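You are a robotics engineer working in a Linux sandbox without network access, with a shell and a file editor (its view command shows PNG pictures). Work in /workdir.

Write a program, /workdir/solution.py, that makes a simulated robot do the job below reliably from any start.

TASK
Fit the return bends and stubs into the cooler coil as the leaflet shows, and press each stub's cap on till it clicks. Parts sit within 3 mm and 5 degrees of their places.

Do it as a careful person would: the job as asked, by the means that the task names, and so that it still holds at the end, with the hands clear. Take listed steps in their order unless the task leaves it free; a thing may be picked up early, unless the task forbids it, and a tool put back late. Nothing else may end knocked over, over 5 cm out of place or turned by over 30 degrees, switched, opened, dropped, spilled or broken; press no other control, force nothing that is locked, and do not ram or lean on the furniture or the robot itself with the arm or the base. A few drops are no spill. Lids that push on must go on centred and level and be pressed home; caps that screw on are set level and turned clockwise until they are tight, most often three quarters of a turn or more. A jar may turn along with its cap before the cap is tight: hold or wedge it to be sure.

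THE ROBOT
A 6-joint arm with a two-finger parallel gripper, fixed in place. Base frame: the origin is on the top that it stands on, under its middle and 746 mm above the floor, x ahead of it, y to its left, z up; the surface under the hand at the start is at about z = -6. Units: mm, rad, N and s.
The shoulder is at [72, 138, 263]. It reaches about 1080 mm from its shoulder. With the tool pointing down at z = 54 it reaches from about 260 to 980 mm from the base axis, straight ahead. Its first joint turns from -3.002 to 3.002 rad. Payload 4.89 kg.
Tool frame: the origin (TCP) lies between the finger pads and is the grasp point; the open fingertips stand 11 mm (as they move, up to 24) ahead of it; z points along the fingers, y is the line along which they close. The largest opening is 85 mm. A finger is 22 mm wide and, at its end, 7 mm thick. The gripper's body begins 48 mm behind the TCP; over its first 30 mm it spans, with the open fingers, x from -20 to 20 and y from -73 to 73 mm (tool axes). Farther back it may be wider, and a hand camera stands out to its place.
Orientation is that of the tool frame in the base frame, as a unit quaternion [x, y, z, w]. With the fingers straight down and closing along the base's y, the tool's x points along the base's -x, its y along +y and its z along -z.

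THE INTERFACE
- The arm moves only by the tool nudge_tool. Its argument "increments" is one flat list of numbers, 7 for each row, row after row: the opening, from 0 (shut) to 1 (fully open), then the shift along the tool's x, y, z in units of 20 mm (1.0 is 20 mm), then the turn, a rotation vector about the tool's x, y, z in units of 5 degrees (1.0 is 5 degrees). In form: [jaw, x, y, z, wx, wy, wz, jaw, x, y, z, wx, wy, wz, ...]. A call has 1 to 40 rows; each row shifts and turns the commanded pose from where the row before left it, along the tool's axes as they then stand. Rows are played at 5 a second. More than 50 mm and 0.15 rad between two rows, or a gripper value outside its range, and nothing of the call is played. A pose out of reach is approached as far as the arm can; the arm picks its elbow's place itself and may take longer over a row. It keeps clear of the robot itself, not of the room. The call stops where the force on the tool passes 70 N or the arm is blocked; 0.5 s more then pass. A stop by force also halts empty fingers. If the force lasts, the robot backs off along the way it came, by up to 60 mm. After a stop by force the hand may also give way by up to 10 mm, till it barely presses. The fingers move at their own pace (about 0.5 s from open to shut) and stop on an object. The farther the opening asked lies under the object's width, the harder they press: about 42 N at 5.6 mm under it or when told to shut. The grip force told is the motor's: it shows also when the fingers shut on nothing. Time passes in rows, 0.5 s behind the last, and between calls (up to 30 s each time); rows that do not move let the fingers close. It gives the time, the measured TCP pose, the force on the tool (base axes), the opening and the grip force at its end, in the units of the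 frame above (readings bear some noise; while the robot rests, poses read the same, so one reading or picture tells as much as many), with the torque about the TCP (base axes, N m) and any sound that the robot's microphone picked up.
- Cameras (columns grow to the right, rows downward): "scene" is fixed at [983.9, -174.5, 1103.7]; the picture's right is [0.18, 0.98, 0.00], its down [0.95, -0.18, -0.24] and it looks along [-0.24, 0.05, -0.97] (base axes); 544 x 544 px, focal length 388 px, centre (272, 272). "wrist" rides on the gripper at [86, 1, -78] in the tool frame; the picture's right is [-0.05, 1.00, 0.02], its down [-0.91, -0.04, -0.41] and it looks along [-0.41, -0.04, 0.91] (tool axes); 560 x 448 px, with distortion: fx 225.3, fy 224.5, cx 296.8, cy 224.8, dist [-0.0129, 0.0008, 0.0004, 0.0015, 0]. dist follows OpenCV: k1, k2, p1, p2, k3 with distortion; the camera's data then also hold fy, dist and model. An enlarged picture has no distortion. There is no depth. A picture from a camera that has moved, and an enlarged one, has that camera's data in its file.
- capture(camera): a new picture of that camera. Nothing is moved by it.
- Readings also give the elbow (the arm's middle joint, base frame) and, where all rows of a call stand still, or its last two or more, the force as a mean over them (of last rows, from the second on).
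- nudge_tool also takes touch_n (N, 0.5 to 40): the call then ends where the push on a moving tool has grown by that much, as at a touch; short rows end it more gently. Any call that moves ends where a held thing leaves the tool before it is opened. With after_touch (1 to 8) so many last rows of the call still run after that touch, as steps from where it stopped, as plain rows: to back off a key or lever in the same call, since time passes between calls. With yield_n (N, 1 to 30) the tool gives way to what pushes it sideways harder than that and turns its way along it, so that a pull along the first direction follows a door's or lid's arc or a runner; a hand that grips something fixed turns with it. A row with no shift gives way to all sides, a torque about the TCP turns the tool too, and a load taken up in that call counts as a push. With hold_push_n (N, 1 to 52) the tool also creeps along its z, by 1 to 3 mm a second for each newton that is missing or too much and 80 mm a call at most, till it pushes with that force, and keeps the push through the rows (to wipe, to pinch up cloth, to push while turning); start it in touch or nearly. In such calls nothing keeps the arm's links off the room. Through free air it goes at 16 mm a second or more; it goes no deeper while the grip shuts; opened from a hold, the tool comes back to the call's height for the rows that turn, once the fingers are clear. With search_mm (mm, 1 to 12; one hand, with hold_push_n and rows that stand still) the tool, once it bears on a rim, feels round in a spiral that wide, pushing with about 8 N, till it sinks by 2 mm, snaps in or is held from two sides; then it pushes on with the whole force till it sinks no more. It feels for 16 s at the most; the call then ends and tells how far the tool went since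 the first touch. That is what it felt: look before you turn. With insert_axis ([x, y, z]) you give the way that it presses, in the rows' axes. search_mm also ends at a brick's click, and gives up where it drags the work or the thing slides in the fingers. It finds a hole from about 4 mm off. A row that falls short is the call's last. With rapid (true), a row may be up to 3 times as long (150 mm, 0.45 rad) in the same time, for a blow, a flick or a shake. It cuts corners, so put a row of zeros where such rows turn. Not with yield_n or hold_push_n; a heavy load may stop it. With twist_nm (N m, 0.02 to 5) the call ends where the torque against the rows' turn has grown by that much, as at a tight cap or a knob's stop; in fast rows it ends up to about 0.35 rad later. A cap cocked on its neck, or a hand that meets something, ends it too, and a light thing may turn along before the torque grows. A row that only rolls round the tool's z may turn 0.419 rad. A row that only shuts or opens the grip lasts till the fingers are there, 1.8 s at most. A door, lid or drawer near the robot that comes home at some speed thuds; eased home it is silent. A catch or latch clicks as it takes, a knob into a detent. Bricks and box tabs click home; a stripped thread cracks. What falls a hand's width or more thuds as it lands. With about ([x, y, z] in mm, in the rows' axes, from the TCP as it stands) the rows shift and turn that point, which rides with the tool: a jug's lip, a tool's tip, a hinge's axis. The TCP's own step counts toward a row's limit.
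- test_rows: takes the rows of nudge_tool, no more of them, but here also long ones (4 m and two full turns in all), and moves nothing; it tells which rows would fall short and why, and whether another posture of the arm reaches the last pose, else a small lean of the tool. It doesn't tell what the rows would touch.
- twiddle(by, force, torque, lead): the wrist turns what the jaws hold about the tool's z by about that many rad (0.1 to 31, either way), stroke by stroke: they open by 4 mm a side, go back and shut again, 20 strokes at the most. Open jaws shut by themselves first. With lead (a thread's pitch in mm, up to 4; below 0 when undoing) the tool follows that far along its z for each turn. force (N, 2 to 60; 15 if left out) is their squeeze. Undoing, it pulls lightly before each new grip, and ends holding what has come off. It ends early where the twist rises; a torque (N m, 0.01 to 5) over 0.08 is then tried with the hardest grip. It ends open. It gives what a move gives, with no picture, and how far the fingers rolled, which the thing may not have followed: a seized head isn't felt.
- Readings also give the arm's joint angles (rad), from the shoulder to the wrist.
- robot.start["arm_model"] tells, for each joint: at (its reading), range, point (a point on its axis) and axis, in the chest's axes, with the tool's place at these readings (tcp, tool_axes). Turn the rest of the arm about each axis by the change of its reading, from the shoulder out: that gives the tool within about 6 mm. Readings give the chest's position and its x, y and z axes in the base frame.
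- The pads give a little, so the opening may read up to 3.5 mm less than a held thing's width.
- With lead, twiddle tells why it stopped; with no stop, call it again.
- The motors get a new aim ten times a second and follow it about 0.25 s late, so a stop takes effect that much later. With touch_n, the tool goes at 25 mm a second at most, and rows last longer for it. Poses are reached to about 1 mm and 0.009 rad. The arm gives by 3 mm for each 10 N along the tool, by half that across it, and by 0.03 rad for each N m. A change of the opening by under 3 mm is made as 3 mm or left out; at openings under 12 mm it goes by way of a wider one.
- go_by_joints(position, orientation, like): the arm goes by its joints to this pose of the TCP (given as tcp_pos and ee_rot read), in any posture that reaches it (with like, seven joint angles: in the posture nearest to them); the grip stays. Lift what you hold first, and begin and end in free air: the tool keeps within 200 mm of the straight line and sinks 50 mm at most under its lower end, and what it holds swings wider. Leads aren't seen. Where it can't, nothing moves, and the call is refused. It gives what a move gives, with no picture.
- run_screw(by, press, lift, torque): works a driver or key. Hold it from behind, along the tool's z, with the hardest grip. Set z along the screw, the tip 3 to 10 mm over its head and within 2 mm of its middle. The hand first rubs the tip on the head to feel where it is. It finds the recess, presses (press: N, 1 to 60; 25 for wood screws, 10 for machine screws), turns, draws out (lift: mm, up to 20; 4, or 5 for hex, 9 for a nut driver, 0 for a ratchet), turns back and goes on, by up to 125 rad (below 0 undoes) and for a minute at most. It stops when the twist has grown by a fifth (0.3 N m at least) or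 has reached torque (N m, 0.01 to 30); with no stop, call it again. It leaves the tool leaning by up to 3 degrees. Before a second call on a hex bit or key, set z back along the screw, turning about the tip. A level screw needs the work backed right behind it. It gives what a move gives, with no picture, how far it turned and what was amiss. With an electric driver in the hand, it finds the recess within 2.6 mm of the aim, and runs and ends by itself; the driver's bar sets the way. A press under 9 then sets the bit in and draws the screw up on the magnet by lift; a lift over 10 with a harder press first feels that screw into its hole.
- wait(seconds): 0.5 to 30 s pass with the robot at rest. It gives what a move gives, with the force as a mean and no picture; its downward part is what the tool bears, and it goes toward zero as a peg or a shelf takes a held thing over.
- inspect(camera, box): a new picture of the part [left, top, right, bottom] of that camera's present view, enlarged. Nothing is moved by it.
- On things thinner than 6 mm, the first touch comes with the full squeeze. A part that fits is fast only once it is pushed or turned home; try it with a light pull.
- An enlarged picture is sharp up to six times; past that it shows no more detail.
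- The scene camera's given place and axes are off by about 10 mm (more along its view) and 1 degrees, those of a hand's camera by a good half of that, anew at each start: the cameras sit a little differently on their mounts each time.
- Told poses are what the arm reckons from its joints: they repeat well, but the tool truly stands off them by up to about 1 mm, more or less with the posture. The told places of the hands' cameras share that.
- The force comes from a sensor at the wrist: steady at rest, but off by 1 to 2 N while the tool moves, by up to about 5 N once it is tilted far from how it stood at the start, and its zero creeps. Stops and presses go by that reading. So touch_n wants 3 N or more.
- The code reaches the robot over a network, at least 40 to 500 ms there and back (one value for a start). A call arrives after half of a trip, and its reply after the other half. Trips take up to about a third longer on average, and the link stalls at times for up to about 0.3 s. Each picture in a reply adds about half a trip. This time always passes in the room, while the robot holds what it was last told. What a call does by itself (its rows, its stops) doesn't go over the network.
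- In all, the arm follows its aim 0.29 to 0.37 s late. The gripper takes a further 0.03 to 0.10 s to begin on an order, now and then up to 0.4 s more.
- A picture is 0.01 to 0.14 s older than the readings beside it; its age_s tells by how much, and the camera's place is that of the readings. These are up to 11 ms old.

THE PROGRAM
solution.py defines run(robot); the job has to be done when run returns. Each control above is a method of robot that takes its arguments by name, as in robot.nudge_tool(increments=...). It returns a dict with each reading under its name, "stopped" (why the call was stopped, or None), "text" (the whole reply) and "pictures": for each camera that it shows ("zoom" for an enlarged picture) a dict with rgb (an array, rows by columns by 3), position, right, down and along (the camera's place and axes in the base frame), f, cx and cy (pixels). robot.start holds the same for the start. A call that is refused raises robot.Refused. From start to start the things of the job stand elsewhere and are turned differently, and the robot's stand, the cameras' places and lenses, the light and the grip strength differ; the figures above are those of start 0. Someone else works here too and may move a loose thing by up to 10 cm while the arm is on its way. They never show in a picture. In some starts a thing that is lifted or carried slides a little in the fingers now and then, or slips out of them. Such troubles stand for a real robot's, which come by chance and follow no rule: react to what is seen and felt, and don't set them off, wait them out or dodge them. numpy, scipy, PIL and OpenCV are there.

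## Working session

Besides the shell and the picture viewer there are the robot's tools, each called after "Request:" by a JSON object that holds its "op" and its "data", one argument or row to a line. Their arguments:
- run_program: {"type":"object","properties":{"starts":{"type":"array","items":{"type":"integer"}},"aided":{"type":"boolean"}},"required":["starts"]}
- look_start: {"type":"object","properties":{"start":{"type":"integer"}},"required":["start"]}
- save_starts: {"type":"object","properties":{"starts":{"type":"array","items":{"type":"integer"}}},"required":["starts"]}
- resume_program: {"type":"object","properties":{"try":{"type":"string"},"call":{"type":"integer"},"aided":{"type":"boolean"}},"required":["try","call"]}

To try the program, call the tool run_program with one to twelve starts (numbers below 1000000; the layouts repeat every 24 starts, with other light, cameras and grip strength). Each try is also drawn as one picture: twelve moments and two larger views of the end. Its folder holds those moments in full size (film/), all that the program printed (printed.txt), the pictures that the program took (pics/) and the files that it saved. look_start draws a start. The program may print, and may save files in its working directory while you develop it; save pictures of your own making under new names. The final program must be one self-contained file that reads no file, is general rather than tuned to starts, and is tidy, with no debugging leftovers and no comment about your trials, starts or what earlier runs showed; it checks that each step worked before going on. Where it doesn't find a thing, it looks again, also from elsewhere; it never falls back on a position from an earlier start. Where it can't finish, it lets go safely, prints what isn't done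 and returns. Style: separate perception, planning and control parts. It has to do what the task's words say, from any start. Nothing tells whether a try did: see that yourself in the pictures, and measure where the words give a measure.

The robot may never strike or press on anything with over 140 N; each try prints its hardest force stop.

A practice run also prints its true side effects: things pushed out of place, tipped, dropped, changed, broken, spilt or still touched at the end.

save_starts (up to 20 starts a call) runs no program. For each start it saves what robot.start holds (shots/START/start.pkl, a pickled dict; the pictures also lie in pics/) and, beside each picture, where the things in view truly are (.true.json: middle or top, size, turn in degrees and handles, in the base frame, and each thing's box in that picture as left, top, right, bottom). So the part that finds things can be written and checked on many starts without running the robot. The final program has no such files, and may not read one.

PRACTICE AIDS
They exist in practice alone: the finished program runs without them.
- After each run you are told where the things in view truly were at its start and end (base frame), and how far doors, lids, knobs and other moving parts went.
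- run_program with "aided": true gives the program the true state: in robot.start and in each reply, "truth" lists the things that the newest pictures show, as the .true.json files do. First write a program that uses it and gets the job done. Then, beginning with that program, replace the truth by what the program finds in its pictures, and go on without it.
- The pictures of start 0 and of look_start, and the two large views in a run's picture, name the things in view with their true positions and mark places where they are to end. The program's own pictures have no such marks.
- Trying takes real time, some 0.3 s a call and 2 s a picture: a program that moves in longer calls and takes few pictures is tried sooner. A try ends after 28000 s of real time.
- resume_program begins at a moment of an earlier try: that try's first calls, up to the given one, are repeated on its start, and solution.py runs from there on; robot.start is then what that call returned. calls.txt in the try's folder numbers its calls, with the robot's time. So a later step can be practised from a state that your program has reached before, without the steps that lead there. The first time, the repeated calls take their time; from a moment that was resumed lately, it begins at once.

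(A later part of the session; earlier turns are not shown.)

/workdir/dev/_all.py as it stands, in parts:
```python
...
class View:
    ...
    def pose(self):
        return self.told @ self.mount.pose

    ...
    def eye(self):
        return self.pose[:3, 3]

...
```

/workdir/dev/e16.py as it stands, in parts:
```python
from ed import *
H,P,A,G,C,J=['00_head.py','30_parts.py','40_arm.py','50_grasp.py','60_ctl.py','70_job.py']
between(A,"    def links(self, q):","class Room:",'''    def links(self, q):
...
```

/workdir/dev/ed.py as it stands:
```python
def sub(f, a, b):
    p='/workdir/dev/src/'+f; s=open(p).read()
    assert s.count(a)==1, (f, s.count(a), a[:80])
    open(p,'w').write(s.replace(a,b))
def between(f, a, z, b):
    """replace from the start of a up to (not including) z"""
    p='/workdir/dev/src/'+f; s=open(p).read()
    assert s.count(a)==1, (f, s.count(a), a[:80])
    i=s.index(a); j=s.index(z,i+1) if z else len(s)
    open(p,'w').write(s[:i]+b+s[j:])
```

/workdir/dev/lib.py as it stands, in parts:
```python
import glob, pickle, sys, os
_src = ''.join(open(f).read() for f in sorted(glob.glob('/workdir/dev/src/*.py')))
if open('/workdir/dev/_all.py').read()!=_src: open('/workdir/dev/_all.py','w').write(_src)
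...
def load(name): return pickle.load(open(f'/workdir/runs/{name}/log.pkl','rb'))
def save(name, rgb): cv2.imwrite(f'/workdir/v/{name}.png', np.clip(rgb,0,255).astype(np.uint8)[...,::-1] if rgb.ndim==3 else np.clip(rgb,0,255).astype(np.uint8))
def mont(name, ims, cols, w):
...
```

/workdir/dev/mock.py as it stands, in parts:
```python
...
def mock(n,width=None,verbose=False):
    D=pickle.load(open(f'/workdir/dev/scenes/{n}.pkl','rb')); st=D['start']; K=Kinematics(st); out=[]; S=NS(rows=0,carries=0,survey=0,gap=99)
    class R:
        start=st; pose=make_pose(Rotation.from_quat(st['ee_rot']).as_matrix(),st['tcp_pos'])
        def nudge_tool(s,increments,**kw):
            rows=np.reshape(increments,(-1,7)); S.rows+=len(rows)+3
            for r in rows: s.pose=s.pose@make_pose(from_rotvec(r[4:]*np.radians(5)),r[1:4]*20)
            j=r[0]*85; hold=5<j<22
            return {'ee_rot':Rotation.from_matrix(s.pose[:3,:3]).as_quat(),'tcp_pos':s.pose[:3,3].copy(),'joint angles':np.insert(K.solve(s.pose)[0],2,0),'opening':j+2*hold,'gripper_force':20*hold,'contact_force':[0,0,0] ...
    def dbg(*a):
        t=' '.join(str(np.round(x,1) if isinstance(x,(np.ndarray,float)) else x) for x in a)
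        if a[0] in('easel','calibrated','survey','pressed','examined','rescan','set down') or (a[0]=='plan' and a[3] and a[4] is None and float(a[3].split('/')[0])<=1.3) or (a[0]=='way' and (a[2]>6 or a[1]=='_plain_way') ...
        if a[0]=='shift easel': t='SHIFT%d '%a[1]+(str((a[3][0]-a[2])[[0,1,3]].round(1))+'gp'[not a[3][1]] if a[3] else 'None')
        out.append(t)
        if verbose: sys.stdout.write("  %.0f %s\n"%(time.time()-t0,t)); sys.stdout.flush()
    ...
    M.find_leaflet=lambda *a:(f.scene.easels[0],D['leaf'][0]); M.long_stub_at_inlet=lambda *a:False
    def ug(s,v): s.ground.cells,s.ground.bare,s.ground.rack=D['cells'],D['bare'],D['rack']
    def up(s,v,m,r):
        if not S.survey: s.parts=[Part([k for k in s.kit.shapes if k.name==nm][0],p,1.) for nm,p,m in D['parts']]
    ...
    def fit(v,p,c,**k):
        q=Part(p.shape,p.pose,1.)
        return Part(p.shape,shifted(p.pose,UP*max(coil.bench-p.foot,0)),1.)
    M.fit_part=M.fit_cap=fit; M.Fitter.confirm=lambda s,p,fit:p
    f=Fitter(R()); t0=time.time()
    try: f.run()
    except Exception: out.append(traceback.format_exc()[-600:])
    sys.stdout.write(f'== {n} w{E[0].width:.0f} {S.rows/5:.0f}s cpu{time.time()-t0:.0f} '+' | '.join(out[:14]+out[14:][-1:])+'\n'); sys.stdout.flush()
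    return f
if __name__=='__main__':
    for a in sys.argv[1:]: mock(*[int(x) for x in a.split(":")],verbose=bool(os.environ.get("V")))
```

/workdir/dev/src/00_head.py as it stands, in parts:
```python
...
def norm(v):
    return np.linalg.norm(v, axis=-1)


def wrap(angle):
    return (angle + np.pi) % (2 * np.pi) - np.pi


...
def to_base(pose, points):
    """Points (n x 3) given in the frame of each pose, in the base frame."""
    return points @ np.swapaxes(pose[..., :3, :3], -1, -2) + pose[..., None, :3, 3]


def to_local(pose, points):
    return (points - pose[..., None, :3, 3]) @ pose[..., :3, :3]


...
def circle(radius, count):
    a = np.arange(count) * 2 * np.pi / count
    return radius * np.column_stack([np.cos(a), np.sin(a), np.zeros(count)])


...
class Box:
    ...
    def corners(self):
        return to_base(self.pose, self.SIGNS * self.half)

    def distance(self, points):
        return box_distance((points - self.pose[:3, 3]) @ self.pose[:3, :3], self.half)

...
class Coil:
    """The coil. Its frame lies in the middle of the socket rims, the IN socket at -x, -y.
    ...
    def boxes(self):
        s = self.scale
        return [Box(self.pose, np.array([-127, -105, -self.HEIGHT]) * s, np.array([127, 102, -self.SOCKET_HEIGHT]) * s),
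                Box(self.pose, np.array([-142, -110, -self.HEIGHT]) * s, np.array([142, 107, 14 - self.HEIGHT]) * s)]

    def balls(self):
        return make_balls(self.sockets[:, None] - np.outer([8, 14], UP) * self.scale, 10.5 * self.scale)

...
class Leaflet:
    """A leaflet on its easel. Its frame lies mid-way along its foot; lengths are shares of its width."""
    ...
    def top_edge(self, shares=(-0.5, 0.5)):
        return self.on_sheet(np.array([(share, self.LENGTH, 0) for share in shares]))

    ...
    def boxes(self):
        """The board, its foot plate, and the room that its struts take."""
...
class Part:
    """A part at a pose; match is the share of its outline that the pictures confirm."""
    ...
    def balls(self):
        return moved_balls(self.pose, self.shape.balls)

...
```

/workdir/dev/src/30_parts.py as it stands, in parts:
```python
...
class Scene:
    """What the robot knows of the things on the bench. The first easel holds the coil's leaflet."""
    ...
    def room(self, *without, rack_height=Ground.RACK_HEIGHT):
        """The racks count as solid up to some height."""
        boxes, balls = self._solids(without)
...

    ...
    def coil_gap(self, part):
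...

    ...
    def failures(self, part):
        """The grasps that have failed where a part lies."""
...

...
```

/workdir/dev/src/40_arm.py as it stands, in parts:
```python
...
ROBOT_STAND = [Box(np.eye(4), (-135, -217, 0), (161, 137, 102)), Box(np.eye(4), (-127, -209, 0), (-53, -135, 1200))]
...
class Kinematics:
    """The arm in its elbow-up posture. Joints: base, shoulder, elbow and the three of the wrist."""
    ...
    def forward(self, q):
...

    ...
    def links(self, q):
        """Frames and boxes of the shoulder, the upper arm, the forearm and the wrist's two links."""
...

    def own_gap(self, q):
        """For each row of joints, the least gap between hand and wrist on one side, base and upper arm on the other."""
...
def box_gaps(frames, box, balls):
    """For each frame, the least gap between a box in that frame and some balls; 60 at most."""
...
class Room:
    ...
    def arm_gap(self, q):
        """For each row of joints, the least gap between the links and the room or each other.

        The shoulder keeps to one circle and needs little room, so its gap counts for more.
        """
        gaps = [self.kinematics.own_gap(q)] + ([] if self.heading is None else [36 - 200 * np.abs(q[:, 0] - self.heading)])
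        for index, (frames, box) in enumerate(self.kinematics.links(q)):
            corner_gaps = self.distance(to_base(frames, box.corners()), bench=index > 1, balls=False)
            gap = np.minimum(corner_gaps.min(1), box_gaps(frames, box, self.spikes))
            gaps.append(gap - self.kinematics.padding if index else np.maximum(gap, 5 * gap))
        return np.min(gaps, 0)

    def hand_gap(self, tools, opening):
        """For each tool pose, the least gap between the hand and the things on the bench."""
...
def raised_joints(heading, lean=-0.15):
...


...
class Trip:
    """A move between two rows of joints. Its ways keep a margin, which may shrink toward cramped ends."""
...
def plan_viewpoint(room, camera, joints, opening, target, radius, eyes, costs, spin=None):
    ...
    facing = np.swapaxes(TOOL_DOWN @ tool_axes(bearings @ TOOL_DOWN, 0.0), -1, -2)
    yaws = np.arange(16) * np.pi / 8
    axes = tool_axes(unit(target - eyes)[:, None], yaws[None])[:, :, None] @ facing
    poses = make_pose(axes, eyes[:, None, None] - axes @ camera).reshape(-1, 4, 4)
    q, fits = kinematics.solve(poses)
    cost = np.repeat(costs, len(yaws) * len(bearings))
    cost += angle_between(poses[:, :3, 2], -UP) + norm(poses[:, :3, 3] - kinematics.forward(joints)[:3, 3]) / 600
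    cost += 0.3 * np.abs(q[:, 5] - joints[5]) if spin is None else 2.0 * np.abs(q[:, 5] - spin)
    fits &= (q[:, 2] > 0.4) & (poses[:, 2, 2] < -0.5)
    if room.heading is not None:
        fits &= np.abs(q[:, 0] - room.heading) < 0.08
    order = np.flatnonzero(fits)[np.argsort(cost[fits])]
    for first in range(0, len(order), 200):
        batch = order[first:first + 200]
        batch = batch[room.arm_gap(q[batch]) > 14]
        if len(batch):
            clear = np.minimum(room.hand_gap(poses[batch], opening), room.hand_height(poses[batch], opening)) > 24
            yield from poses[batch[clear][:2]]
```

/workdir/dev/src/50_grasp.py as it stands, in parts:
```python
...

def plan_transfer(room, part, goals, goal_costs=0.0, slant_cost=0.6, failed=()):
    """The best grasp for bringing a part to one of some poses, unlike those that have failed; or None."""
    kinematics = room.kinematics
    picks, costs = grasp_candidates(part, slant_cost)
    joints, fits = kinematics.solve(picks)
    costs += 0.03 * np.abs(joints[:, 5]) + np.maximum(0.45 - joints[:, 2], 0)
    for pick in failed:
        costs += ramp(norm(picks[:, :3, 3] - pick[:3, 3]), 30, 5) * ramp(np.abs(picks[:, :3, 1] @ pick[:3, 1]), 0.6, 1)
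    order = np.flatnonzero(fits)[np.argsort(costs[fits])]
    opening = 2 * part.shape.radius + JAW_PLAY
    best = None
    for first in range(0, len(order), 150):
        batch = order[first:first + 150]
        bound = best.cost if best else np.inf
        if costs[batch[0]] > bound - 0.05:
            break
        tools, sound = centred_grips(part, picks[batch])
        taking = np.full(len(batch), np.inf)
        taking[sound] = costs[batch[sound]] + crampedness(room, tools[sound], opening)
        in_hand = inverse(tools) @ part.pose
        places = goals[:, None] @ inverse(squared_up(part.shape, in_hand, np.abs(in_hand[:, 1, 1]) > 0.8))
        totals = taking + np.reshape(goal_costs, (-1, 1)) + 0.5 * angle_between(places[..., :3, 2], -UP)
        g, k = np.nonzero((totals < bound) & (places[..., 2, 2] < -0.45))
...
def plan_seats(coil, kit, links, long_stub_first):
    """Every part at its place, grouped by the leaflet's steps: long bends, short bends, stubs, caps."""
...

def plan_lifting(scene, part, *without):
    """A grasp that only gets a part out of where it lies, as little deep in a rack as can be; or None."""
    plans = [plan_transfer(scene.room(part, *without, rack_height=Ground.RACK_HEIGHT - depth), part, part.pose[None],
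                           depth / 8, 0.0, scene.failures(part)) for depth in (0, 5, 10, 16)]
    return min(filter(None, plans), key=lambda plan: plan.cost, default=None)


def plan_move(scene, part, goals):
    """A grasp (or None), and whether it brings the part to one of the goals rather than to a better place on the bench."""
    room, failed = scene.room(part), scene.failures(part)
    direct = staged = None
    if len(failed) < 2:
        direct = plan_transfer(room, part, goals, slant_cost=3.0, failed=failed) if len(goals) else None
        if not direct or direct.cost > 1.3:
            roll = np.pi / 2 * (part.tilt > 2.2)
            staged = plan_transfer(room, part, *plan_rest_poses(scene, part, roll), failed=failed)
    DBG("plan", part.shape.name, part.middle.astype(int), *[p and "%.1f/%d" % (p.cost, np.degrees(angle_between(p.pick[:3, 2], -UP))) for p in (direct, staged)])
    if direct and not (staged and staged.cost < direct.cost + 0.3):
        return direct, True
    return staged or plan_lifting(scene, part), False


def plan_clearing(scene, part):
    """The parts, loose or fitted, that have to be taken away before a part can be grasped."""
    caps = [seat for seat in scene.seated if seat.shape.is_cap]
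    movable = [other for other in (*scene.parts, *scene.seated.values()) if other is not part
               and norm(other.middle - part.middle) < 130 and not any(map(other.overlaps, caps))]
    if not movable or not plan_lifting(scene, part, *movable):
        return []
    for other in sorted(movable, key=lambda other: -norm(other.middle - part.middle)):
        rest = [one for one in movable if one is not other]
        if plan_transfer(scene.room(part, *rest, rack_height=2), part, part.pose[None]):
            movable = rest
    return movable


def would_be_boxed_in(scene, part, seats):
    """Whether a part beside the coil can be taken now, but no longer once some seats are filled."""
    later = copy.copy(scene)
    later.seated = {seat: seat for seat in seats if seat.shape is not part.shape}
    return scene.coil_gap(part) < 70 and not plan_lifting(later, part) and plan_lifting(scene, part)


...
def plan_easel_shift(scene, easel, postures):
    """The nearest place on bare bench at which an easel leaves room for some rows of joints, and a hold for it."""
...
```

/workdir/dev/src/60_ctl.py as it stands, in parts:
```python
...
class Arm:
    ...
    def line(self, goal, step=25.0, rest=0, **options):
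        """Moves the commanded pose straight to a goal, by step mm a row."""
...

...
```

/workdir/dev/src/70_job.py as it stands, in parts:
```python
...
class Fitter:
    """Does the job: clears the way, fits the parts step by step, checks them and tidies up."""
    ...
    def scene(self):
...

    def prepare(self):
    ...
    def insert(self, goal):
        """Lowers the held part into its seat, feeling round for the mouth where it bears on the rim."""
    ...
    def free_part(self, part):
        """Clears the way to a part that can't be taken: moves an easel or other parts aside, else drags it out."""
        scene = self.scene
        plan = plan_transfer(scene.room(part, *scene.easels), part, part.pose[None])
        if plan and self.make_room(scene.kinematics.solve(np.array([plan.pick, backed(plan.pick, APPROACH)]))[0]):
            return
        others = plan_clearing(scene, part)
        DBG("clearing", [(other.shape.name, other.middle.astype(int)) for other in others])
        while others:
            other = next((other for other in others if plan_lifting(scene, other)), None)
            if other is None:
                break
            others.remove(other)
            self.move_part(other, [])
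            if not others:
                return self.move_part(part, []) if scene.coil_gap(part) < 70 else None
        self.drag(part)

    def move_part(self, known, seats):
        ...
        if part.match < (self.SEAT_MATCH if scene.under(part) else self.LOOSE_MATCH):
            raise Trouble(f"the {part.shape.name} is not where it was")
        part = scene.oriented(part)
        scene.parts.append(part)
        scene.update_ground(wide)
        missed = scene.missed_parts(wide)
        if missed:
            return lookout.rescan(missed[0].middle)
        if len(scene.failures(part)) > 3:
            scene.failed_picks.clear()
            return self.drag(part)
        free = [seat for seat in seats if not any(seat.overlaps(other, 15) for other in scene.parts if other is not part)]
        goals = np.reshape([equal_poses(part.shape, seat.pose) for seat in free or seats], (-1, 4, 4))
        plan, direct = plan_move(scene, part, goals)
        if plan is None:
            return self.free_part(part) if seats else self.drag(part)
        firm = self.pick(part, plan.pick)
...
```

```bash
cd /workdir/dev; cat > t12.py <<'EOF'
import sys,time; sys.path.insert(0,'/workdir/dev')
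from lib import *
def scene_of(n):
    D=pickle.load(open(f'/workdir/dev/scenes/{n}.pkl','rb')); sc=Scene(Kinematics(D['start']),Coil(*D['coil']))
    sc.easels=[Leaflet(*e) for e in D['easels']]; sc.ground.cells,sc.ground.bare,sc.ground.rack=D['cells'],D['bare'],D['rack']
    sc.parts=[Part([k for k in sc.kit.shapes if k.name==nm][0],p,1.) for nm,p,m in D['parts']]
    sc.steps=plan_seats(sc.coil,sc.kit,*D['leaf'])
    return sc
def draw(sc,postures=None,extra=(),name='map',k=0.42):
    im=np.full((640,900,3),255,np.uint8)
    px=lambda p:(int(450-k*p[1]),int(500-k*p[0]))
    for c,b,r in zip(sc.ground.cells,sc.ground.bare,sc.ground.rack): cv2.circle(im,px(c),2,(200,255,200) if b else (150,150,255) if r else (200,200,200),-1)
    def box(b,col,f=np.eye(4)):
        cv2.polylines(im,[cv2.convexHull(np.array([px(c) for c in to_base(f,b.corners())]))],True,col,1)
    for b in ROBOT_STAND+sc.coil.boxes(): box(b,(0,0,0))
    for e in sc.easels:
        for b in e.boxes()[:2]: box(b,(255,0,0))
        cv2.line(im,*map(px,e.top_edge()),(255,0,0),3)
    for e in extra:
        for b in e.boxes()[:2]: box(b,(255,0,255))
    for p in sc.parts:
        for b in p.balls(): cv2.circle(im,px(b),3,(200,100,0),-1)
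    if postures is not None:
        for fr,b in sc.kinematics.links(postures):
            for f in fr: box(b,(0,0,255),f)
    if name: save(name,im)
    return im
if __name__=='__main__':
    ims=[]
    for n in sys.argv[1:]:
        im=draw(scene_of(n),name=None); cv2.putText(im,n,(20,60),0,2,(0,0,0),3); ims.append(im)
    mont('map',ims,min(3,len(ims)),900 if len(ims)==1 else 520)
EOF
python t12.py 3; cd ..; python -c "
import cv2;im=cv2.imread('shots/3/pics/000_scene.png');m=cv2.imread('v/map.png');import numpy as np
cv2.imwrite('v/m2.png',np.hstack([cv2.resize(im,(640,640)),m]))"
```

```text
(no output)
```

View /workdir/v/m2.png

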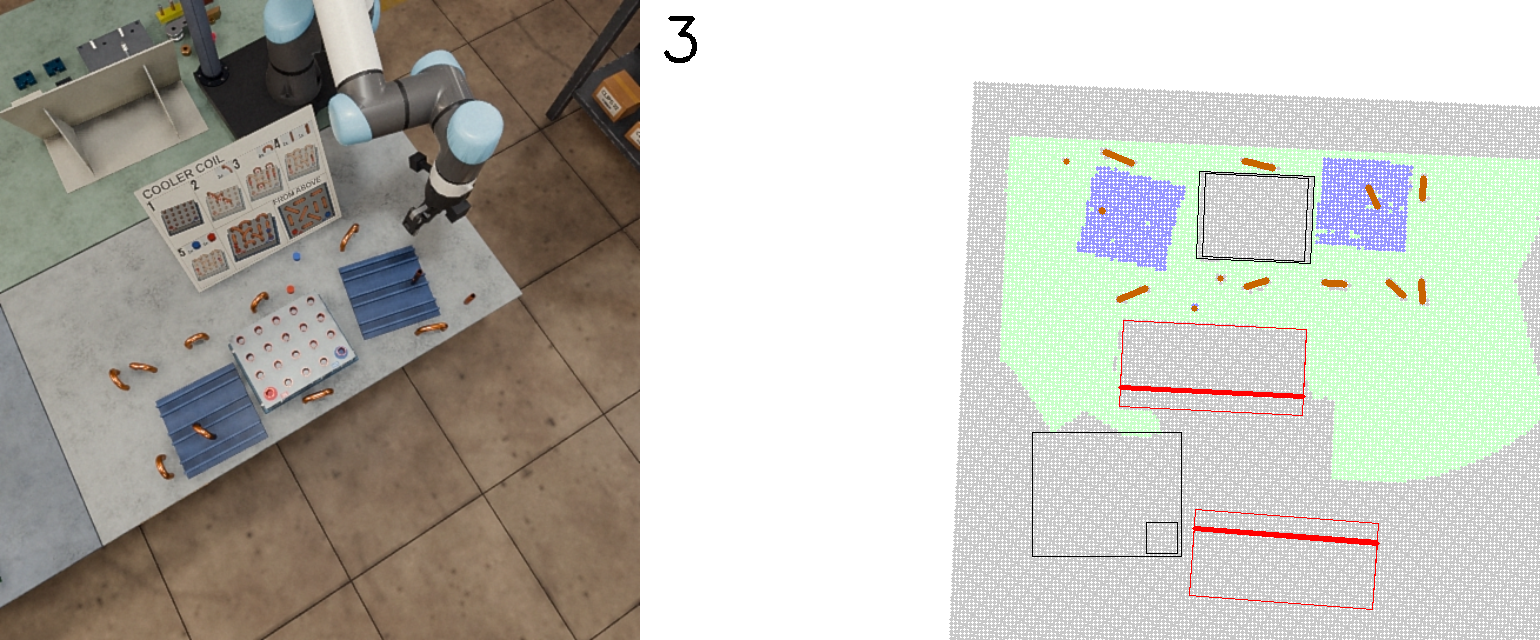

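```bash
cd /workdir/dev; cat t21.py | head -40; cat snap.py; grep -n "shift easel" ../runs/021_start3/dbg.txt | head
```

```text
import sys; sys.path.insert(0,'/workdir/dev')
from lib import *
import _all
_all.print=lambda *a:None
def hook(f,r):
    def p(scene,easel,post):
        pickle.dump((scene,easel,post),open('dev/shift3.pkl','wb')); raise Done(r.i)
    _all.plan_easel_shift=p
replay(load('021_start3'),hook=hook)
import sys; sys.path.insert(0,'/workdir/dev')
from lib import *
import _all
# snap.py run call call ... : saves the scene at plan_move of those calls
run=sys.argv[1]; calls=[int(a) for a in sys.argv[2:]]
def hook(f,r):
    p0=_all.plan_move
    def p(scene,part,goals):
        out=p0(scene,part,goals)
        if r.i in calls:
            calls.remove(r.i); pickle.dump((scene,part,goals,out,f.arm.mounts,f.postures),open(f'dev/snap_{run}_{r.i}.pkl','wb'))
            if not calls: raise Done(r.i)
        return out
    _all.plan_move=p
_all.print=lambda *a:None
replay(load(run),hook=hook)
43:#440 shift easel 0 [416.2, -297.6, -6.78, 1.52, 435.8] None
46:#458 shift easel 0 [416.2, -297.6, -6.78, 1.52, 435.8] None
52:#494 shift easel 0 [416.2, -297.6, -6.78, 1.52, 435.8] None
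56:#512 shift easel 0 [416.2, -297.6, -6.78, 1.52, 435.8] None
65:#548 shift easel 0 [416.2, -297.6, -6.78, 1.52, 435.8] None
67:#566 shift easel 0 [416.2, -297.6, -6.78, 1.52, 435.8] None
91:#754 shift easel 0 [416.2, -297.6, -6.78, 1.52, 435.8] (array([ 326.22, -487.86,   -6.78,    1.38,  435.8 ]), True)
```

```bash
cd /workdir; cat > dev/t22.py <<'EOF'
from t12 import *
import cProfile,pstats
sc,e,post=pickle.load(open('/workdir/dev/shift3.pkl','rb'))
print(post.shape, post[-2:])
t=time.time(); pr=cProfile.Profile(); pr.enable(); s=plan_easel_shift(sc,e,post); pr.disable(); print(s and (s[0].values,s[1].grips),time.time()-t)
pstats.Stats(pr).sort_stats('cumtime').print_stats(8)
draw(sc,post[-2:],[s[0]] if s else [])
EOF
cd dev; OMP_NUM_THREADS=1 python t22.py | cut -c1-150
```

```text
(26, 6) [[-1.02  1.54  0.29  2.48  1.43 -1.31]
 [-1.02  1.34  0.62  2.61  1.43 -1.32]]
(array([ 376.25, -534.34,   -6.78,    1.94,  435.8 ]), True) 3.498042583465576
         1949556 function calls (1949548 primitive calls) in 3.498 seconds

   Ordered by: cumulative time
   List reduced from 195 to 8 due to restriction <8>

   ncalls  tottime  percall  cumtime  percall filename:lineno(function)
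        1    0.055    0.055    3.498    3.498 /workdir/dev/_all.py:1771(plan_easel_shift)
     5500    0.004    0.000    1.863    0.000 {built-in method builtins.any}
    20871    0.025    0.000    1.861    0.000 /workdir/dev/_all.py:1787(<genexpr>)
    15461    0.589    0.000    1.637    0.000 /workdir/dev/_all.py:1198(box_gaps)
    13300    0.100    0.000    0.936    0.000 /workdir/dev/_all.py:133(distance)
   112091    0.935    0.000    0.935    0.000 {method 'reduce' of 'numpy.ufunc' objects}
    13410    0.155    0.000    0.837    0.000 /workdir/dev/_all.py:104(box_distance)
     1579    0.106    0.000    0.567    0.000 /workdir/dev/_all.py:1221(distance)
```

View /workdir/v/map.png

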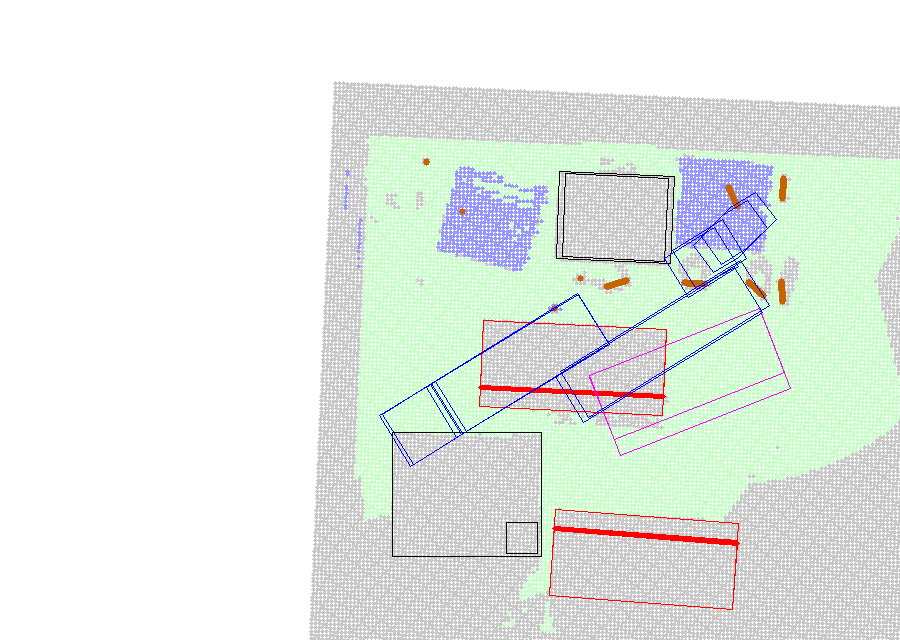

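```bash
cd /workdir/dev; python - <<'EOF'
s=open('mock.py').read()
s=s.replace("""    def ug(s,v): s.ground.cells,s.ground.bare,s.ground.rack=D['cells'],D['bare'],D['rack']
""","""    L=to_local(coil.pose,D['cells']); more=(L[:,1]>230)&(L[:,1]<660)&(np.abs(L[:,0])<560)&(ROBOT_STAND[0].distance(D['cells'])>8)
    def ug(s,v): s.ground.cells,s.ground.bare,s.ground.rack=D['cells'],D['bare']|more,D['rack']
    w0=M.Trip.way
    def way(s,risk=None):
        p=w0(s,risk)
        if p is None: dbg('NOWAY',s.end_joints.round(2).tolist(),s.end_gaps); pickle.dump((s,f.scene),open('/workdir/dev/noway.pkl','wb'))
        return p
    M.Trip.way=way
""").replace("    return f\n","    M.Trip.way=w0\n    return f\n")
open('mock.py','w').write(s)
EOF
(V=1 OMP_NUM_THREADS=1 timeout 240 python mock.py 3 2>&1 | head -30) & 
cat > t23.py <<'EOF'
from mock import *
import cProfile,pstats
M.Fitter.run=lambda s:s.prepare()
pr=cProfile.Profile(); pr.enable(); mock(3); pr.disable(); pstats.Stats(pr).sort_stats('cumtime').print_stats(22)
EOF
OMP_NUM_THREADS=1 python t23.py | cut -c1-140 > t23.txt; wait; cat t23.txt
```

```text
  49 boxed in red cap
  50 plan red cap [ 526 -310    1] None 0.5/7
  56 plan long bend [ 798 -401   19] 2.0/15 1.9/15
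  66 plan short bend [ 741 -792   20] None None
  75 way _round_way 6
  82 NOWAY [[-1.24, 0.82, 0.77, 1.36, 1.69, -2.03], [-1.7, 0.22, 1.65, 1.69, 1.32, -2.15]] [30.5 15.8]
  89 way _round_way 6
  96 NOWAY [[-1.24, 0.82, 0.77, 1.36, 1.69, -2.03], [-1.73, 0.16, 1.77, 1.93, 1.22, -2.11]] [30.5 19.9]
  99 SHIFT0 [ -39.9 -236.7    0.4]g
  106 way _round_way 6
  114 NOWAY [[-1.53, 0.34, 1.63, 1.51, 1.68, -1.55], [-1.81, -0.3, 2.18, 1.48, 1.13, -0.35]] [35.2  2.3]
  114 Looking again: there is no clear way for the arm.
  117 plan short bend [ 721 -673   25] 2.3/23 1.8/30
  121 plan short bend [ 497 -790   20] 2.6/23 2.3/23
  129 plan short bend [ 741 -792   20] None None
  138 way _round_way 6
  146 NOWAY [[-1.05, 0.57, 1.24, 1.54, 1.91, 2.94], [-1.76, 0.32, 1.56, 1.73, 1.39, 2.95]] [60.  14.6]
  153 way _round_way 6
  160 NOWAY [[-1.05, 0.57, 1.24, 1.54, 1.91, 2.94], [-1.7, 0.56, 1.17, 1.41, 1.33, 2.61]] [60. 14.]
  170 way _round_way 6
  179 NOWAY [[-1.05, 0.57, 1.24, 1.54, 1.91, 2.94], [-1.77, 1.04, 0.53, 1.02, 1.32, -0.34]] [60.  14.7]
  188 way _round_way 6
  197 NOWAY [[-1.05, 0.57, 1.24, 1.54, 1.91, 2.94], [-1.85, 1.06, 0.55, 0.89, 1.27, 0.31]] [60. 24.]
  205 way _round_way 6
  212 NOWAY [[-1.05, 0.57, 1.24, 1.54, 1.91, 2.94], [-1.73, 0.02, 2.02, 2.25, 1.1, -0.17]] [60.  19.5]
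  220 way _round_way 6
  228 NOWAY [[-1.05, 0.57, 1.24, 1.54, 1.91, 2.94], [-1.71, 0.24, 1.65, 1.84, 1.23, -1.72]] [60.  16.7]
  234 way _round_way 6
== 3 w436 139s cpu4 
         1761340 function calls (1761314 primitive calls) in 4.039 seconds

   Ordered by: cumulative time
   List reduced from 370 to 22 due to restriction <22>

   ncalls  tottime  percall  cumtime  percall filename:lineno(function)
        1    0.000    0.000    4.039    4.039 /workdir/dev/mock.py:5(mock)
        1    0.000    0.000    4.031    4.031 /workdir/dev/t23.py:3(<lambda>)
        1    0.000    0.000    4.031    4.031 /workdir/dev/_all.py:2147(prepare)
       38    0.009    0.000    3.940    0.104 /workdir/dev/_all.py:1955(view)
        1    0.000    0.000    2.091    2.091 /workdir/dev/_all.py:2083(survey)
        8    0.001    0.000    2.090    0.261 /workdir/dev/_all.py:2071(area_views)
       76    0.117    0.002    1.806    0.024 /workdir/dev/_all.py:1429(plan_viewpoint)
        2    0.004    0.002    1.404    0.702 /workdir/dev/_all.py:2021(calibrate)
        1    0.000    0.000    1.154    1.154 /workdir/dev/_all.py:1995(spot_easels)
     3888    0.034    0.000    1.068    0.000 /workdir/dev/_all.py:2048(fault)
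   202761    0.964    0.000    0.964    0.000 {method 'reduce' of 'numpy.ufunc' objects}
     2005    0.019    0.000    0.891    0.000 /workdir/dev/_all.py:1221(distance)
    16379    0.114    0.000    0.872    0.000 /workdir/dev/_all.py:133(distance)
    41816    0.597    0.000    0.864    0.000 /workdir/dev/_all.py:136(entry)
      125    0.075    0.001    0.796    0.006 /workdir/dev/_all.py:1242(hand_gap)
       39    0.001    0.000    0.780    0.020 /workdir/dev/_all.py:1904(travel)
    17754    0.157    0.000    0.774    0.000 /workdir/dev/_all.py:104(box_distance)
      154    0.012    0.000    0.641    0.004 /workdir/dev/_all.py:1168(solve)
      126    0.007    0.000    0.621    0.005 /workdir/dev/_all.py:1230(arm_gap)
       87    0.001    0.000    0.565    0.006 /workdir/dev/_all.py:1261(gap)
    60200    0.021    0.000    0.518    0.000 {method 'max' of 'numpy.ndarray' objects}
```

```bash
cd /workdir/dev; cat > e17.py <<'EOF'
from ed import *
sub('40_arm.py','''        The shoulder keeps to one circle and needs little room, so its gap counts for more.
''','''        The shoulder keeps to one circle and has no way round an easel's corner, so its gap counts for more.
''')
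sub('40_arm.py','''if index else np.maximum(gap, 5 * gap))''','''if index else np.interp(gap, (-30, -12, 2, 5, 12), (-30, 6, 12, 22, 60)))''')
sub('40_arm.py','''    fits &= (q[:, 2] > 0.4) & (poses[:, 2, 2] < -0.5)
''','''    headings = np.arange(-3, 3, 0.04)
    narrows = np.cumsum(room.arm_gap(np.array([raised_joints(heading) for heading in headings])) < 22)
    cost += np.abs(np.interp(q[:, 0], headings, narrows) - np.interp(joints[0], headings, narrows))
    fits &= (q[:, 2] > 0.4) & (poses[:, 2, 2] < -0.5)
''')
sub('50_grasp.py','staged.cost < direct.cost + 0.3','staged.cost < direct.cost - 0.3')
EOF
python e17.py; cat ed.py; (V=1 OMP_NUM_THREADS=1 timeout 400 python mock.py 3 2>&1 | head -40) & 
cat > t23.py <<'EOF'
from t12 import *
import cProfile,pstats
sc=scene_of(3)
pr=cProfile.Profile(); pr.enable()
for step,seats in enumerate(sc.steps):
    for p in sc.parts:
        if any(p.shape is s.shape for s in seats):
            t=time.time(); r=would_be_boxed_in(sc,p,sum(sc.steps[:step],[])); print(p.shape.name,bool(r),round(time.time()-t,1),sc.coil_gap(p).round())
pr.disable(); pstats.Stats(pr).sort_stats('cumtime').print_stats(18)
EOF
OMP_NUM_THREADS=1 python t23.py | cut -c1-140 > t23.txt; wait; cat t23.txt
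```

```text
def sub(f, a, b):
    p='/workdir/dev/src/'+f; s=open(p).read()
    assert s.count(a)==1, (f, s.count(a), a[:80])
    open(p,'w').write(s.replace(a,b))
def between(f, a, z, b):
    """replace from the start of a up to (not including) z"""
    p='/workdir/dev/src/'+f; s=open(p).read()
    assert s.count(a)==1, (f, s.count(a), a[:80])
    i=s.index(a); j=s.index(z,i+1) if z else len(s)
    open(p,'w').write(s[:i]+b+s[j:])
  48 boxed in red cap
  49 plan red cap [ 526 -310    1] None 0.5/7
  55 plan long bend [ 798 -401   19] 2.0/15 1.9/15
  63 plan short bend [ 741 -792   20] None None
  68 SHIFT0 [ -39.9 -236.7    0.4]g
  70 plan short bend [ 741 -792   20] 1.9/38 1.5/37
  90 way _round_way 6
  91 All parts are fitted.
== 3 w436 806s cpu91 boxed in red cap | plan red cap [ 526 -310    1] None 0.5/7 | plan long bend [ 798 -401   19] 2.0/15 1.9/15 | plan short bend [ 741 -792   20] None None | SHIFT0 [ -39.9 -236.7    0.4]g | plan short bend [ 741 -792   20] 1.9/38 1.5/37 | way _round_way 6 | All parts are fitted.
long bend False 0.0 155.0
long bend False 0.0 179.0
long bend False 31.9 20.0
short bend False 0.0 70.0
short bend False 13.3 50.0
short bend False 0.0 205.0
short bend False 0.0 273.0
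short bend False 0.0 282.0
short bend False 0.0 145.0
short stub False 0.0 334.0
long stub False 0.0 242.0
blue cap False 0.0 123.0
red cap True 7.3 50.0
         20149774 function calls (20149766 primitive calls) in 52.568 seconds

   Ordered by: cumulative time
   List reduced from 224 to 18 due to restriction <18>

   ncalls  tottime  percall  cumtime  percall filename:lineno(function)
       13    0.000    0.000   52.566    4.044 /workdir/dev/_all.py:1690(would_be_boxed_in)
        5    0.001    0.000   52.565   10.513 /workdir/dev/_all.py:1654(plan_lifting)
       20    0.160    0.008   52.395    2.620 /workdir/dev/_all.py:1555(plan_transfer)
     2706    0.282    0.000   34.223    0.013 /workdir/dev/_all.py:1539(crampedness)
   665792    3.167    0.000   22.691    0.000 /workdir/dev/_all.py:133(distance)
   702378    4.812    0.000   20.579    0.000 /workdir/dev/_all.py:104(box_distance)
  1970515   16.996    0.000   16.996    0.000 {method 'reduce' of 'numpy.ufunc' objects}
     1353    0.383    0.000   16.565    0.012 /workdir/dev/_all.py:1513(centred_grips)
     3326    0.018    0.000   16.012    0.005 /workdir/dev/_all.py:1547(<lambda>)
     3326    2.422    0.001   15.994    0.005 /workdir/dev/_all.py:1242(hand_gap)
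    53451    0.582    0.000   15.775    0.000 /workdir/dev/_all.py:1221(distance)
     3373    0.014    0.000   14.208    0.004 /workdir/dev/_all.py:1546(<lambda>)
     3373    0.151    0.000   14.194    0.004 /workdir/dev/_all.py:1230(arm_gap)
   720596    0.236    0.000    9.042    0.000 {method 'max' of 'numpy.ndarray' objects}
   825932    0.560    0.000    7.674    0.000 /workdir/dev/_all.py:34(norm)
     1353    0.247    0.000    7.367    0.005 /workdir/dev/_all.py:1506(gripped_range)
```

```bash
cd /workdir/dev; sed -n '1,/^class Leaflet/p' src/00_head.py; sed -n '/^class Shape/,$p' src/00_head.py
```

```text
"""Fits return bends, stubs and caps into a cooler coil as its leaflet shows.

The file has four parts: shapes (what the things are like), perception (what the
pictures show), planning (grasps, viewpoints, paths) and control (what the robot does).
Lengths are in mm, angles in rad and forces in N. Poses are 4 x 4 matrices in the base frame.
"""
import collections
import contextlib
import copy
import functools
import itertools

import cv2
import numpy as np
from scipy import ndimage
from scipy.optimize import least_squares
from scipy.sparse import csr_matrix
from scipy.sparse.csgraph import dijkstra
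from scipy.spatial import cKDTree
from scipy.spatial.transform import Rotation

# ======================================================================================
# Shapes
# ======================================================================================

UP = np.array([0.0, 0.0, 1.0])


def unit(v):
    v = np.asarray(v, float)
    return v / np.maximum(np.linalg.norm(v, axis=-1, keepdims=True), 1e-9)


def norm(v):
    return np.linalg.norm(v, axis=-1)


def wrap(angle):
    return (angle + np.pi) % (2 * np.pi) - np.pi


def angle_between(a, b):
    return np.arccos(np.clip(np.sum(unit(a) * unit(b), -1), -1, 1))


def turn(axis, angle):
    """Rotation matrices about the x (0), y (1) or z (2) axis."""
    angle = np.asarray(angle, float)
    i, j = (axis + 1) % 3, (axis + 2) % 3
    m = np.zeros(angle.shape + (3, 3))
    m[..., axis, axis] = 1
    m[..., i, i] = m[..., j, j] = np.cos(angle)
    m[..., j, i] = np.sin(angle)
    m[..., i, j] = -np.sin(angle)
    return m


def from_rotvec(w):
    return Rotation.from_rotvec(w).as_matrix()


def to_rotvec(m):
    return Rotation.from_matrix(m).as_rotvec()


def make_pose(axes, place):
    axes, place = np.asarray(axes, float), np.asarray(place, float)
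    pose = np.zeros(np.broadcast_shapes(axes.shape[:-2], place.shape[:-1]) + (4, 4))
    pose[..., :3, :3], pose[..., :3, 3], pose[..., 3, 3] = axes, place, 1
    return pose


def shifted(pose, shift):
    return make_pose(pose[..., :3, :3], pose[..., :3, 3] + shift)


def inverse(pose):
    return np.linalg.inv(pose)


def to_base(pose, points):
    """Points (n x 3) given in the frame of each pose, in the base frame."""
    return points @ np.swapaxes(pose[..., :3, :3], -1, -2) + pose[..., None, :3, 3]


def to_local(pose, points):
    return (points - pose[..., None, :3, 3]) @ pose[..., :3, :3]


def at(pose, point):
    return pose[..., :3, :3] @ np.asarray(point, float) + pose[..., :3, 3]


def circle(radius, count):
    a = np.arange(count) * 2 * np.pi / count
    return radius * np.column_stack([np.cos(a), np.sin(a), np.zeros(count)])


def level_grid(xs, ys, z):
    x, y = np.meshgrid(xs, ys, indexing="ij")
    return np.stack([x, y, np.full(x.shape, float(z))], -1)


def box_distance(points, half):
    """Signed distance of points from a box about the origin."""
    d = np.abs(points) - half
    return norm(np.maximum(d, 0)) + np.minimum(d.max(-1), 0)


def make_balls(middles, radius):
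    middles = np.reshape(middles, (-1, 3))
    return np.column_stack([middles, np.full(len(middles), float(radius))])


def moved_balls(pose, balls):
    return np.column_stack([to_base(pose, balls[:, :3]), balls[:, 3]])


def joined(balls):
    return np.vstack([np.zeros((0, 4)), *balls])


class Box:
    SIGNS = np.array(list(itertools.product((-1.0, 1.0), repeat=3)))

    def __init__(self, frame, low, high):
        self.half = np.abs(np.subtract(high, low)) / 2
        self.pose = make_pose(frame[:3, :3], at(frame, np.add(low, high) / 2))

    def corners(self):
        return to_base(self.pose, self.SIGNS * self.half)

    def distance(self, points):
        return box_distance((points - self.pose[:3, 3]) @ self.pose[:3, :3], self.half)

    def entry(self, eye, points, margin=0.0):
        """Where the lines of sight to the points enter the box, as a share of their length; inf for a miss."""
        axes = self.pose[:3, :3]
        origin, rays = (eye - self.pose[:3, 3]) @ axes, (points - eye) @ axes + 1e-9
        a, b = (-self.half - margin - origin) / rays, (self.half + margin - origin) / rays
        enter, leave = np.minimum(a, b).max(-1), np.maximum(a, b).min(-1)
        return np.where((enter < leave) & (leave > 0), enter, np.inf)

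    def edge_points(self, spacing):
        c = self.corners()
        points = [c]
        for a, b in itertools.combinations(range(8), 2):
            if a ^ b in (1, 2, 4):
                points.append(np.linspace(c[a], c[b], int(norm(c[a] - c[b]) / spacing) + 2)[1:-1])
        return np.vstack(points)


class Coil:
    """The coil. Its frame lies in the middle of the socket rims, the IN socket at -x, -y.

    The sizes here and those of the parts hold for a pitch of 50 mm and scale with it.
    """

    PITCH = 50.0
    COLUMNS, ROWS = 5, 4
    GRID = np.array([(i - 2, j - 1.5, 0) for j in range(4) for i in range(5)])
    INLET, OUTLET = 0, 4
    MOUTH_RADIUS = 9.5
    SOCKET_HEIGHT = 20.0
    SEAT_DEPTH = 12.0
    HEIGHT = 95.3

    def __init__(self, x, y, z, yaw, pitch):
        self.values = np.array([x, y, z, yaw, pitch])
        self.pose = make_pose(turn(2, yaw), [x, y, z])
        self.scale = pitch / self.PITCH
        self.sockets = to_base(self.pose, self.GRID * pitch)
        self.plate = z - self.SOCKET_HEIGHT * self.scale
        self.bench = z - self.HEIGHT * self.scale

    def boxes(self):
        s = self.scale
        return [Box(self.pose, np.array([-127, -105, -self.HEIGHT]) * s, np.array([127, 102, -self.SOCKET_HEIGHT]) * s),
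                Box(self.pose, np.array([-142, -110, -self.HEIGHT]) * s, np.array([142, 107, 14 - self.HEIGHT]) * s)]

    def balls(self):
        return make_balls(self.sockets[:, None] - np.outer([8, 14], UP) * self.scale, 10.5 * self.scale)

    def rim_balls(self):
        return make_balls(self.sockets - 2 * UP, 11.3 * self.scale)


class Leaflet:
class Shape:
    """A kind of part: a round body along a centre line. Its frame lies under its middle, z up.

    A cap has its full radius only at the brim of its closed top.
    """

    CAP_BODY = 0.9

    def __init__(self, name, colour, count, radius, height, span=0.0, corner=0.0):
        self.name, self.colour, self.count = name, colour, count
        self.radius, self.height, self.span = radius, height, span
        self.is_cap, self.is_stub = colour != "copper", colour == "copper" and not span
        self.middle = height / 2 * UP
        knots = np.outer([0, height], UP)
        if span:
            a = np.linspace(0, np.pi / 2, 40)
            arc = [span / 2 - corner, 0, height - radius - corner] + corner * np.column_stack([np.cos(a), 0 * a, np.sin(a)])
            half = np.vstack([[span / 2, 0, 0], arc])
            knots = np.vstack([half * [-1, 1, 1], half[::-1]])
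        run = np.concatenate([[0], np.cumsum(norm(np.diff(knots, axis=0)))])
        along = np.linspace(0, run[-1], 2 * max(int(run[-1] / 5), 3) + 1)
        self.line = np.column_stack([np.interp(along, run, k) for k in knots.T])
        self.tangents = unit(np.gradient(self.line, axis=0))
        self.radii = radius * np.where(self.is_cap & (along < run[-1]), self.CAP_BODY, 1)
        self.curved = norm(np.gradient(self.tangents, axis=0)) > 0.05
        inner = np.minimum(along, run[-1] - along) > 0.6 * radius
        self.balls = make_balls(self.line[inner], radius)
        rings = self.radii[:, None, None] * circle(1.0, 24)
        across = np.cross([0, 1, 0], self.tangents)
        self.skin = (self.line[:, None] + across[:, None] * rings[..., :1] + rings * [0, 1, 0]).reshape(-1, 3)


class Kit:
    """The parts that go into a coil of some scale."""

    def __init__(self, scale):
        tube, corner = 8.0 * scale, 25.0 * scale
        self.long_bend = Shape("long bend", "copper", 3, tube, 55 * scale, Coil.PITCH * np.sqrt(2) * scale, corner)
        self.short_bend = Shape("short bend", "copper", 6, tube, 55 * scale, Coil.PITCH * scale, corner)
        self.long_stub = Shape("long stub", "copper", 1, tube, 90 * scale)
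        self.short_stub = Shape("short stub", "copper", 1, tube, 60 * scale)
        self.red_cap = Shape("red cap", "red", 1, 10.8 * scale, 16 * scale)
        self.blue_cap = Shape("blue cap", "blue", 1, 10.8 * scale, 16 * scale)
        self.shapes = [self.long_bend, self.short_bend, self.long_stub, self.short_stub, self.red_cap, self.blue_cap]


class Part:
    """A part at a pose; match is the share of its outline that the pictures confirm."""

    def __init__(self, shape, pose, match=1.0):
        self.shape, self.pose, self.match = shape, pose, match

    @property
    def middle(self):
        return at(self.pose, self.shape.middle)

    @property
    def tilt(self):
        return angle_between(self.pose[:3, 2], UP)

    @property
    def foot(self):
        return to_base(self.pose, self.shape.skin)[:, 2].min()

    @property
    def top(self):
        return at(self.pose, self.shape.height * UP)

    def balls(self):
        return moved_balls(self.pose, self.shape.balls)

    def flipped(self):
        return Part(self.shape, self.pose @ make_pose(turn(0, np.pi), self.shape.height * UP), self.match)

    def overlaps(self, other, within=10.0):
        return cKDTree(self.balls()[:, :3]).query(other.balls()[:, :3])[0].min() < within

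    def offset_from(self, other):
        """The farthest that its centre line lies from another part's, whichever way round."""
        a, b = to_base(self.pose, self.shape.line), to_base(other.pose, self.shape.line)
        return min(norm(a - b).max(), norm(a - b[::-1]).max())
```

```bash
cd /workdir/dev; cat > e18.py <<'EOF'
from ed import *
between('00_head.py','def unit(v):','def wrap(','''def norm(v):
    return np.sqrt(np.einsum("...i,...i", v, v))


def unit(v):
    return v / np.maximum(norm(v), 1e-9)[..., None]


''')
sub('00_head.py','np.minimum(d.max(-1), 0)','np.minimum(functools.reduce(np.maximum, np.moveaxis(d, -1, 0)), 0)')
sub('50_grasp.py','''slant_cost=0.6, failed=()):
    """The best grasp for bringing a part to one of some poses, unlike those that have failed; or None."""''','''slant_cost=0.6, failed=(), slack=0.05):
    """The best grasp, within some slack, for bringing a part to one of some poses, unlike those that have failed; or None."""''')
sub('50_grasp.py','bound - 0.05:','bound - slack:')
sub('50_grasp.py','''def plan_lifting(scene, part, *without):
    """A grasp that only gets a part out of where it lies, as little deep in a rack as can be; or None."""
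    plans = [plan_transfer(scene.room(part, *without, rack_height''','''def can_lift(scene, part, *without):
    return bool(plan_transfer(scene.room(part, *without, rack_height=2), part, part.pose[None], slack=100))


def plan_lifting(scene, part):
    """A grasp that only gets a part out of where it lies, as little deep in a rack as can be; or None."""
    plans = [plan_transfer(scene.room(part, rack_height''')
sub('50_grasp.py','not plan_lifting(scene, part, *movable)','not can_lift(scene, part, *movable)')
sub('50_grasp.py','if plan_transfer(scene.room(part, *rest, rack_height=2), part, part.pose[None]):','if can_lift(scene, part, *rest):')
sub('50_grasp.py','not plan_lifting(later, part) and plan_lifting(scene, part)','not can_lift(later, part) and can_lift(scene, part)')
sub('70_job.py','if plan_lifting(scene, other)), None)','if can_lift(scene, other)), None)')
sub('70_job.py','if len(scene.failures(part)) > 3:','if len(scene.failures(part)) > (1 if part.shape.is_stub and np.sin(part.tilt) > 0.8 else 3):')
EOF
python e18.py; python -c "import lib"; grep -n "norm(" src/2*.py src/3*.py | wc -l
(OMP_NUM_THREADS=1 timeout 570 python mock.py 3 8 9 10 11 12 13 14 > m1.txt 2>&1) & (OMP_NUM_THREADS=1 timeout 570 python mock.py 15 16 17 18 19 20 21 22 23 > m2.txt 2>&1); wait; cat m1.txt m2.txt
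```

```text
13
== 3 w436 806s cpu43 boxed in red cap | plan red cap [ 526 -310    1] None 0.5/7 | plan long bend [ 798 -401   19] 2.0/15 1.9/15 | plan short bend [ 741 -792   20] None None | SHIFT0 [ -39.9 -236.7    0.4]g | plan short bend [ 741 -792   20] 1.9/38 1.5/37 | way _round_way 6 | All parts are fitted.
== 8 w413 79s cpu13 SHIFT1 [126.3 -63.6  -0. ]g | way _round_way 6 | NOWAY [[-0.08, -0.44, 2.27, 1.67, 1.77, -2.43], [-0.71, -0.07, 2.09, 1.14, 1.29, -0.46]] [39.2 -2.9] | Given up: there is no clear way for the arm. | Not fitted: all parts
== 9 w414 694s cpu24 SHIFT0 [ 7.  20.8 -0.1]g | All parts are fitted.
== 10 w423 651s cpu22 plan long bend [289 -28  18] 1.7/30 1.2/30 | All parts are fitted.
== 11 w396 690s cpu26 SHIFT0 [ 1.4 28.2 -0. ]g | All parts are fitted.
== 12 w439 628s cpu27 plan long bend [1070  -32   22] 1.8/30 1.5/30 | All parts are fitted.
== 13 w451 737s cpu76 plan long bend [1067   -4   21] None None | SHIFT0 [13.5 72.1 -0.6]g | All parts are fitted.
== 14 w439 741s cpu30 SHIFT1 [80.  23.3 -5.9]g | plan long bend [1050   18   21] 2.8/30 2.1/30 | All parts are fitted.
== 15 w424 637s cpu24 plan long bend [1107   29   17] 4.4/38 3.3/38 | plan long bend [1077  -58   16] 1.8/38 1.8/30 | All parts are fitted.
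== 16 w440 738s cpu30 plan long bend [1027  187   23] None None | SHIFT0 [-20.2  36.1  -0.1]g | plan short bend [ 194 -127   23] 2.7/52 1.5/45 | All parts are fitted.
== 17 w455 865s cpu34 Not fitted: red cap
== 18 w419 617s cpu23 All parts are fitted.
== 19 w417 864s cpu42 plan short bend [722  56  22] 1.9/7 1.7/23 | Not fitted: red cap
```

```bash
cd /workdir/dev; cat > t24.py <<'EOF'
from t12 import *
def why(room,q,opening=30):
    q=np.atleast_2d(q); K=room.kinematics; out={'own':K.own_gap(q)}
    for i,(fr,b) in enumerate(K.links(q)):
        out['c%d'%i]=room.distance(to_base(fr,b.corners()),bench=i>1,balls=False).min(1); out['b%d'%i]=box_gaps(fr,b,room.spikes)
    out['hand']=room.hand_gap(K.forward(q),opening); return {k:v.round().tolist() for k,v in out.items() if v.min()<25}
if __name__=='__main__':
    t,sc=pickle.load(open('/workdir/dev/noway.pkl','rb')); print(why(t.room,t.end_joints,t.opening)); draw(sc,t.end_joints[1:])
EOF
(V=1 OMP_NUM_THREADS=1 timeout 100 python mock.py 8 2>&1 | head -30; python t24.py; cp ../v/map.png ../v/map8.png;  cp noway.pkl noway8.pkl);  (V=1 OMP_NUM_THREADS=1 timeout 150 python mock.py 20 2>&1 | head -20; python t24.py); cd ..;  python -c "
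import cv2,numpy as np
cv2.imwrite('v/m2.png',np.hstack([cv2.imread('v/map8.png')[:,100:800],cv2.imread('v/map.png')[:,100:800]]))"
```

```text
  3 SHIFT1 [126.3 -63.6  -0. ]g
  9 way _round_way 6
  16 NOWAY [[-0.08, -0.44, 2.27, 1.67, 1.77, -2.43], [-0.71, -0.07, 2.09, 1.14, 1.29, -0.46]] [39.2 -2.9]
  16 Given up: there is no clear way for the arm.
  16 Not fitted: all parts
== 8 w413 79s cpu16 SHIFT1 [126.3 -63.6  -0. ]g | way _round_way 6 | NOWAY [[-0.08, -0.44, 2.27, 1.67, 1.77, -2.43], [-0.71, -0.07, 2.09, 1.14, 1.29, -0.46]] [39.2 -2.9] | Given up: there is no clear way for the arm. | Not fitted: all parts
{'c0': [16.0, 16.0], 'b0': [8.0, -16.0]}
  18 plan short bend [ 654 -390   22] 1.6/15 1.4/23
  25 plan short bend [ 567 -204   22] None None
  39 SHIFT0 [64.5 80.1 -0.4]g
  42 SHIFT0 [-0.  0.  0.]g
  49 plan short bend [ 567 -204   22] None None
  66 SHIFT0 [-0.  0.  0.]g
  67 SHIFT0 [-0.  0.  0.]g
  74 plan short bend [ 567 -204   22] None None
  90 SHIFT0 [-0.  0.  0.]g
  92 SHIFT0 [-0.  0.  0.]g
  98 plan short bend [ 567 -204   22] None None
  114 SHIFT0 [-0.  0.  0.]g
  116 SHIFT0 [-0.  0.  0.]g
  123 plan short bend [ 567 -204   22] None None
  137 SHIFT0 [-0.  0.  0.]g
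  138 SHIFT0 [-0.  0.  0.]g
  144 plan short bend [ 567 -204   22] None None
{'c0': [16.0, 16.0], 'b0': [8.0, -16.0]}
```

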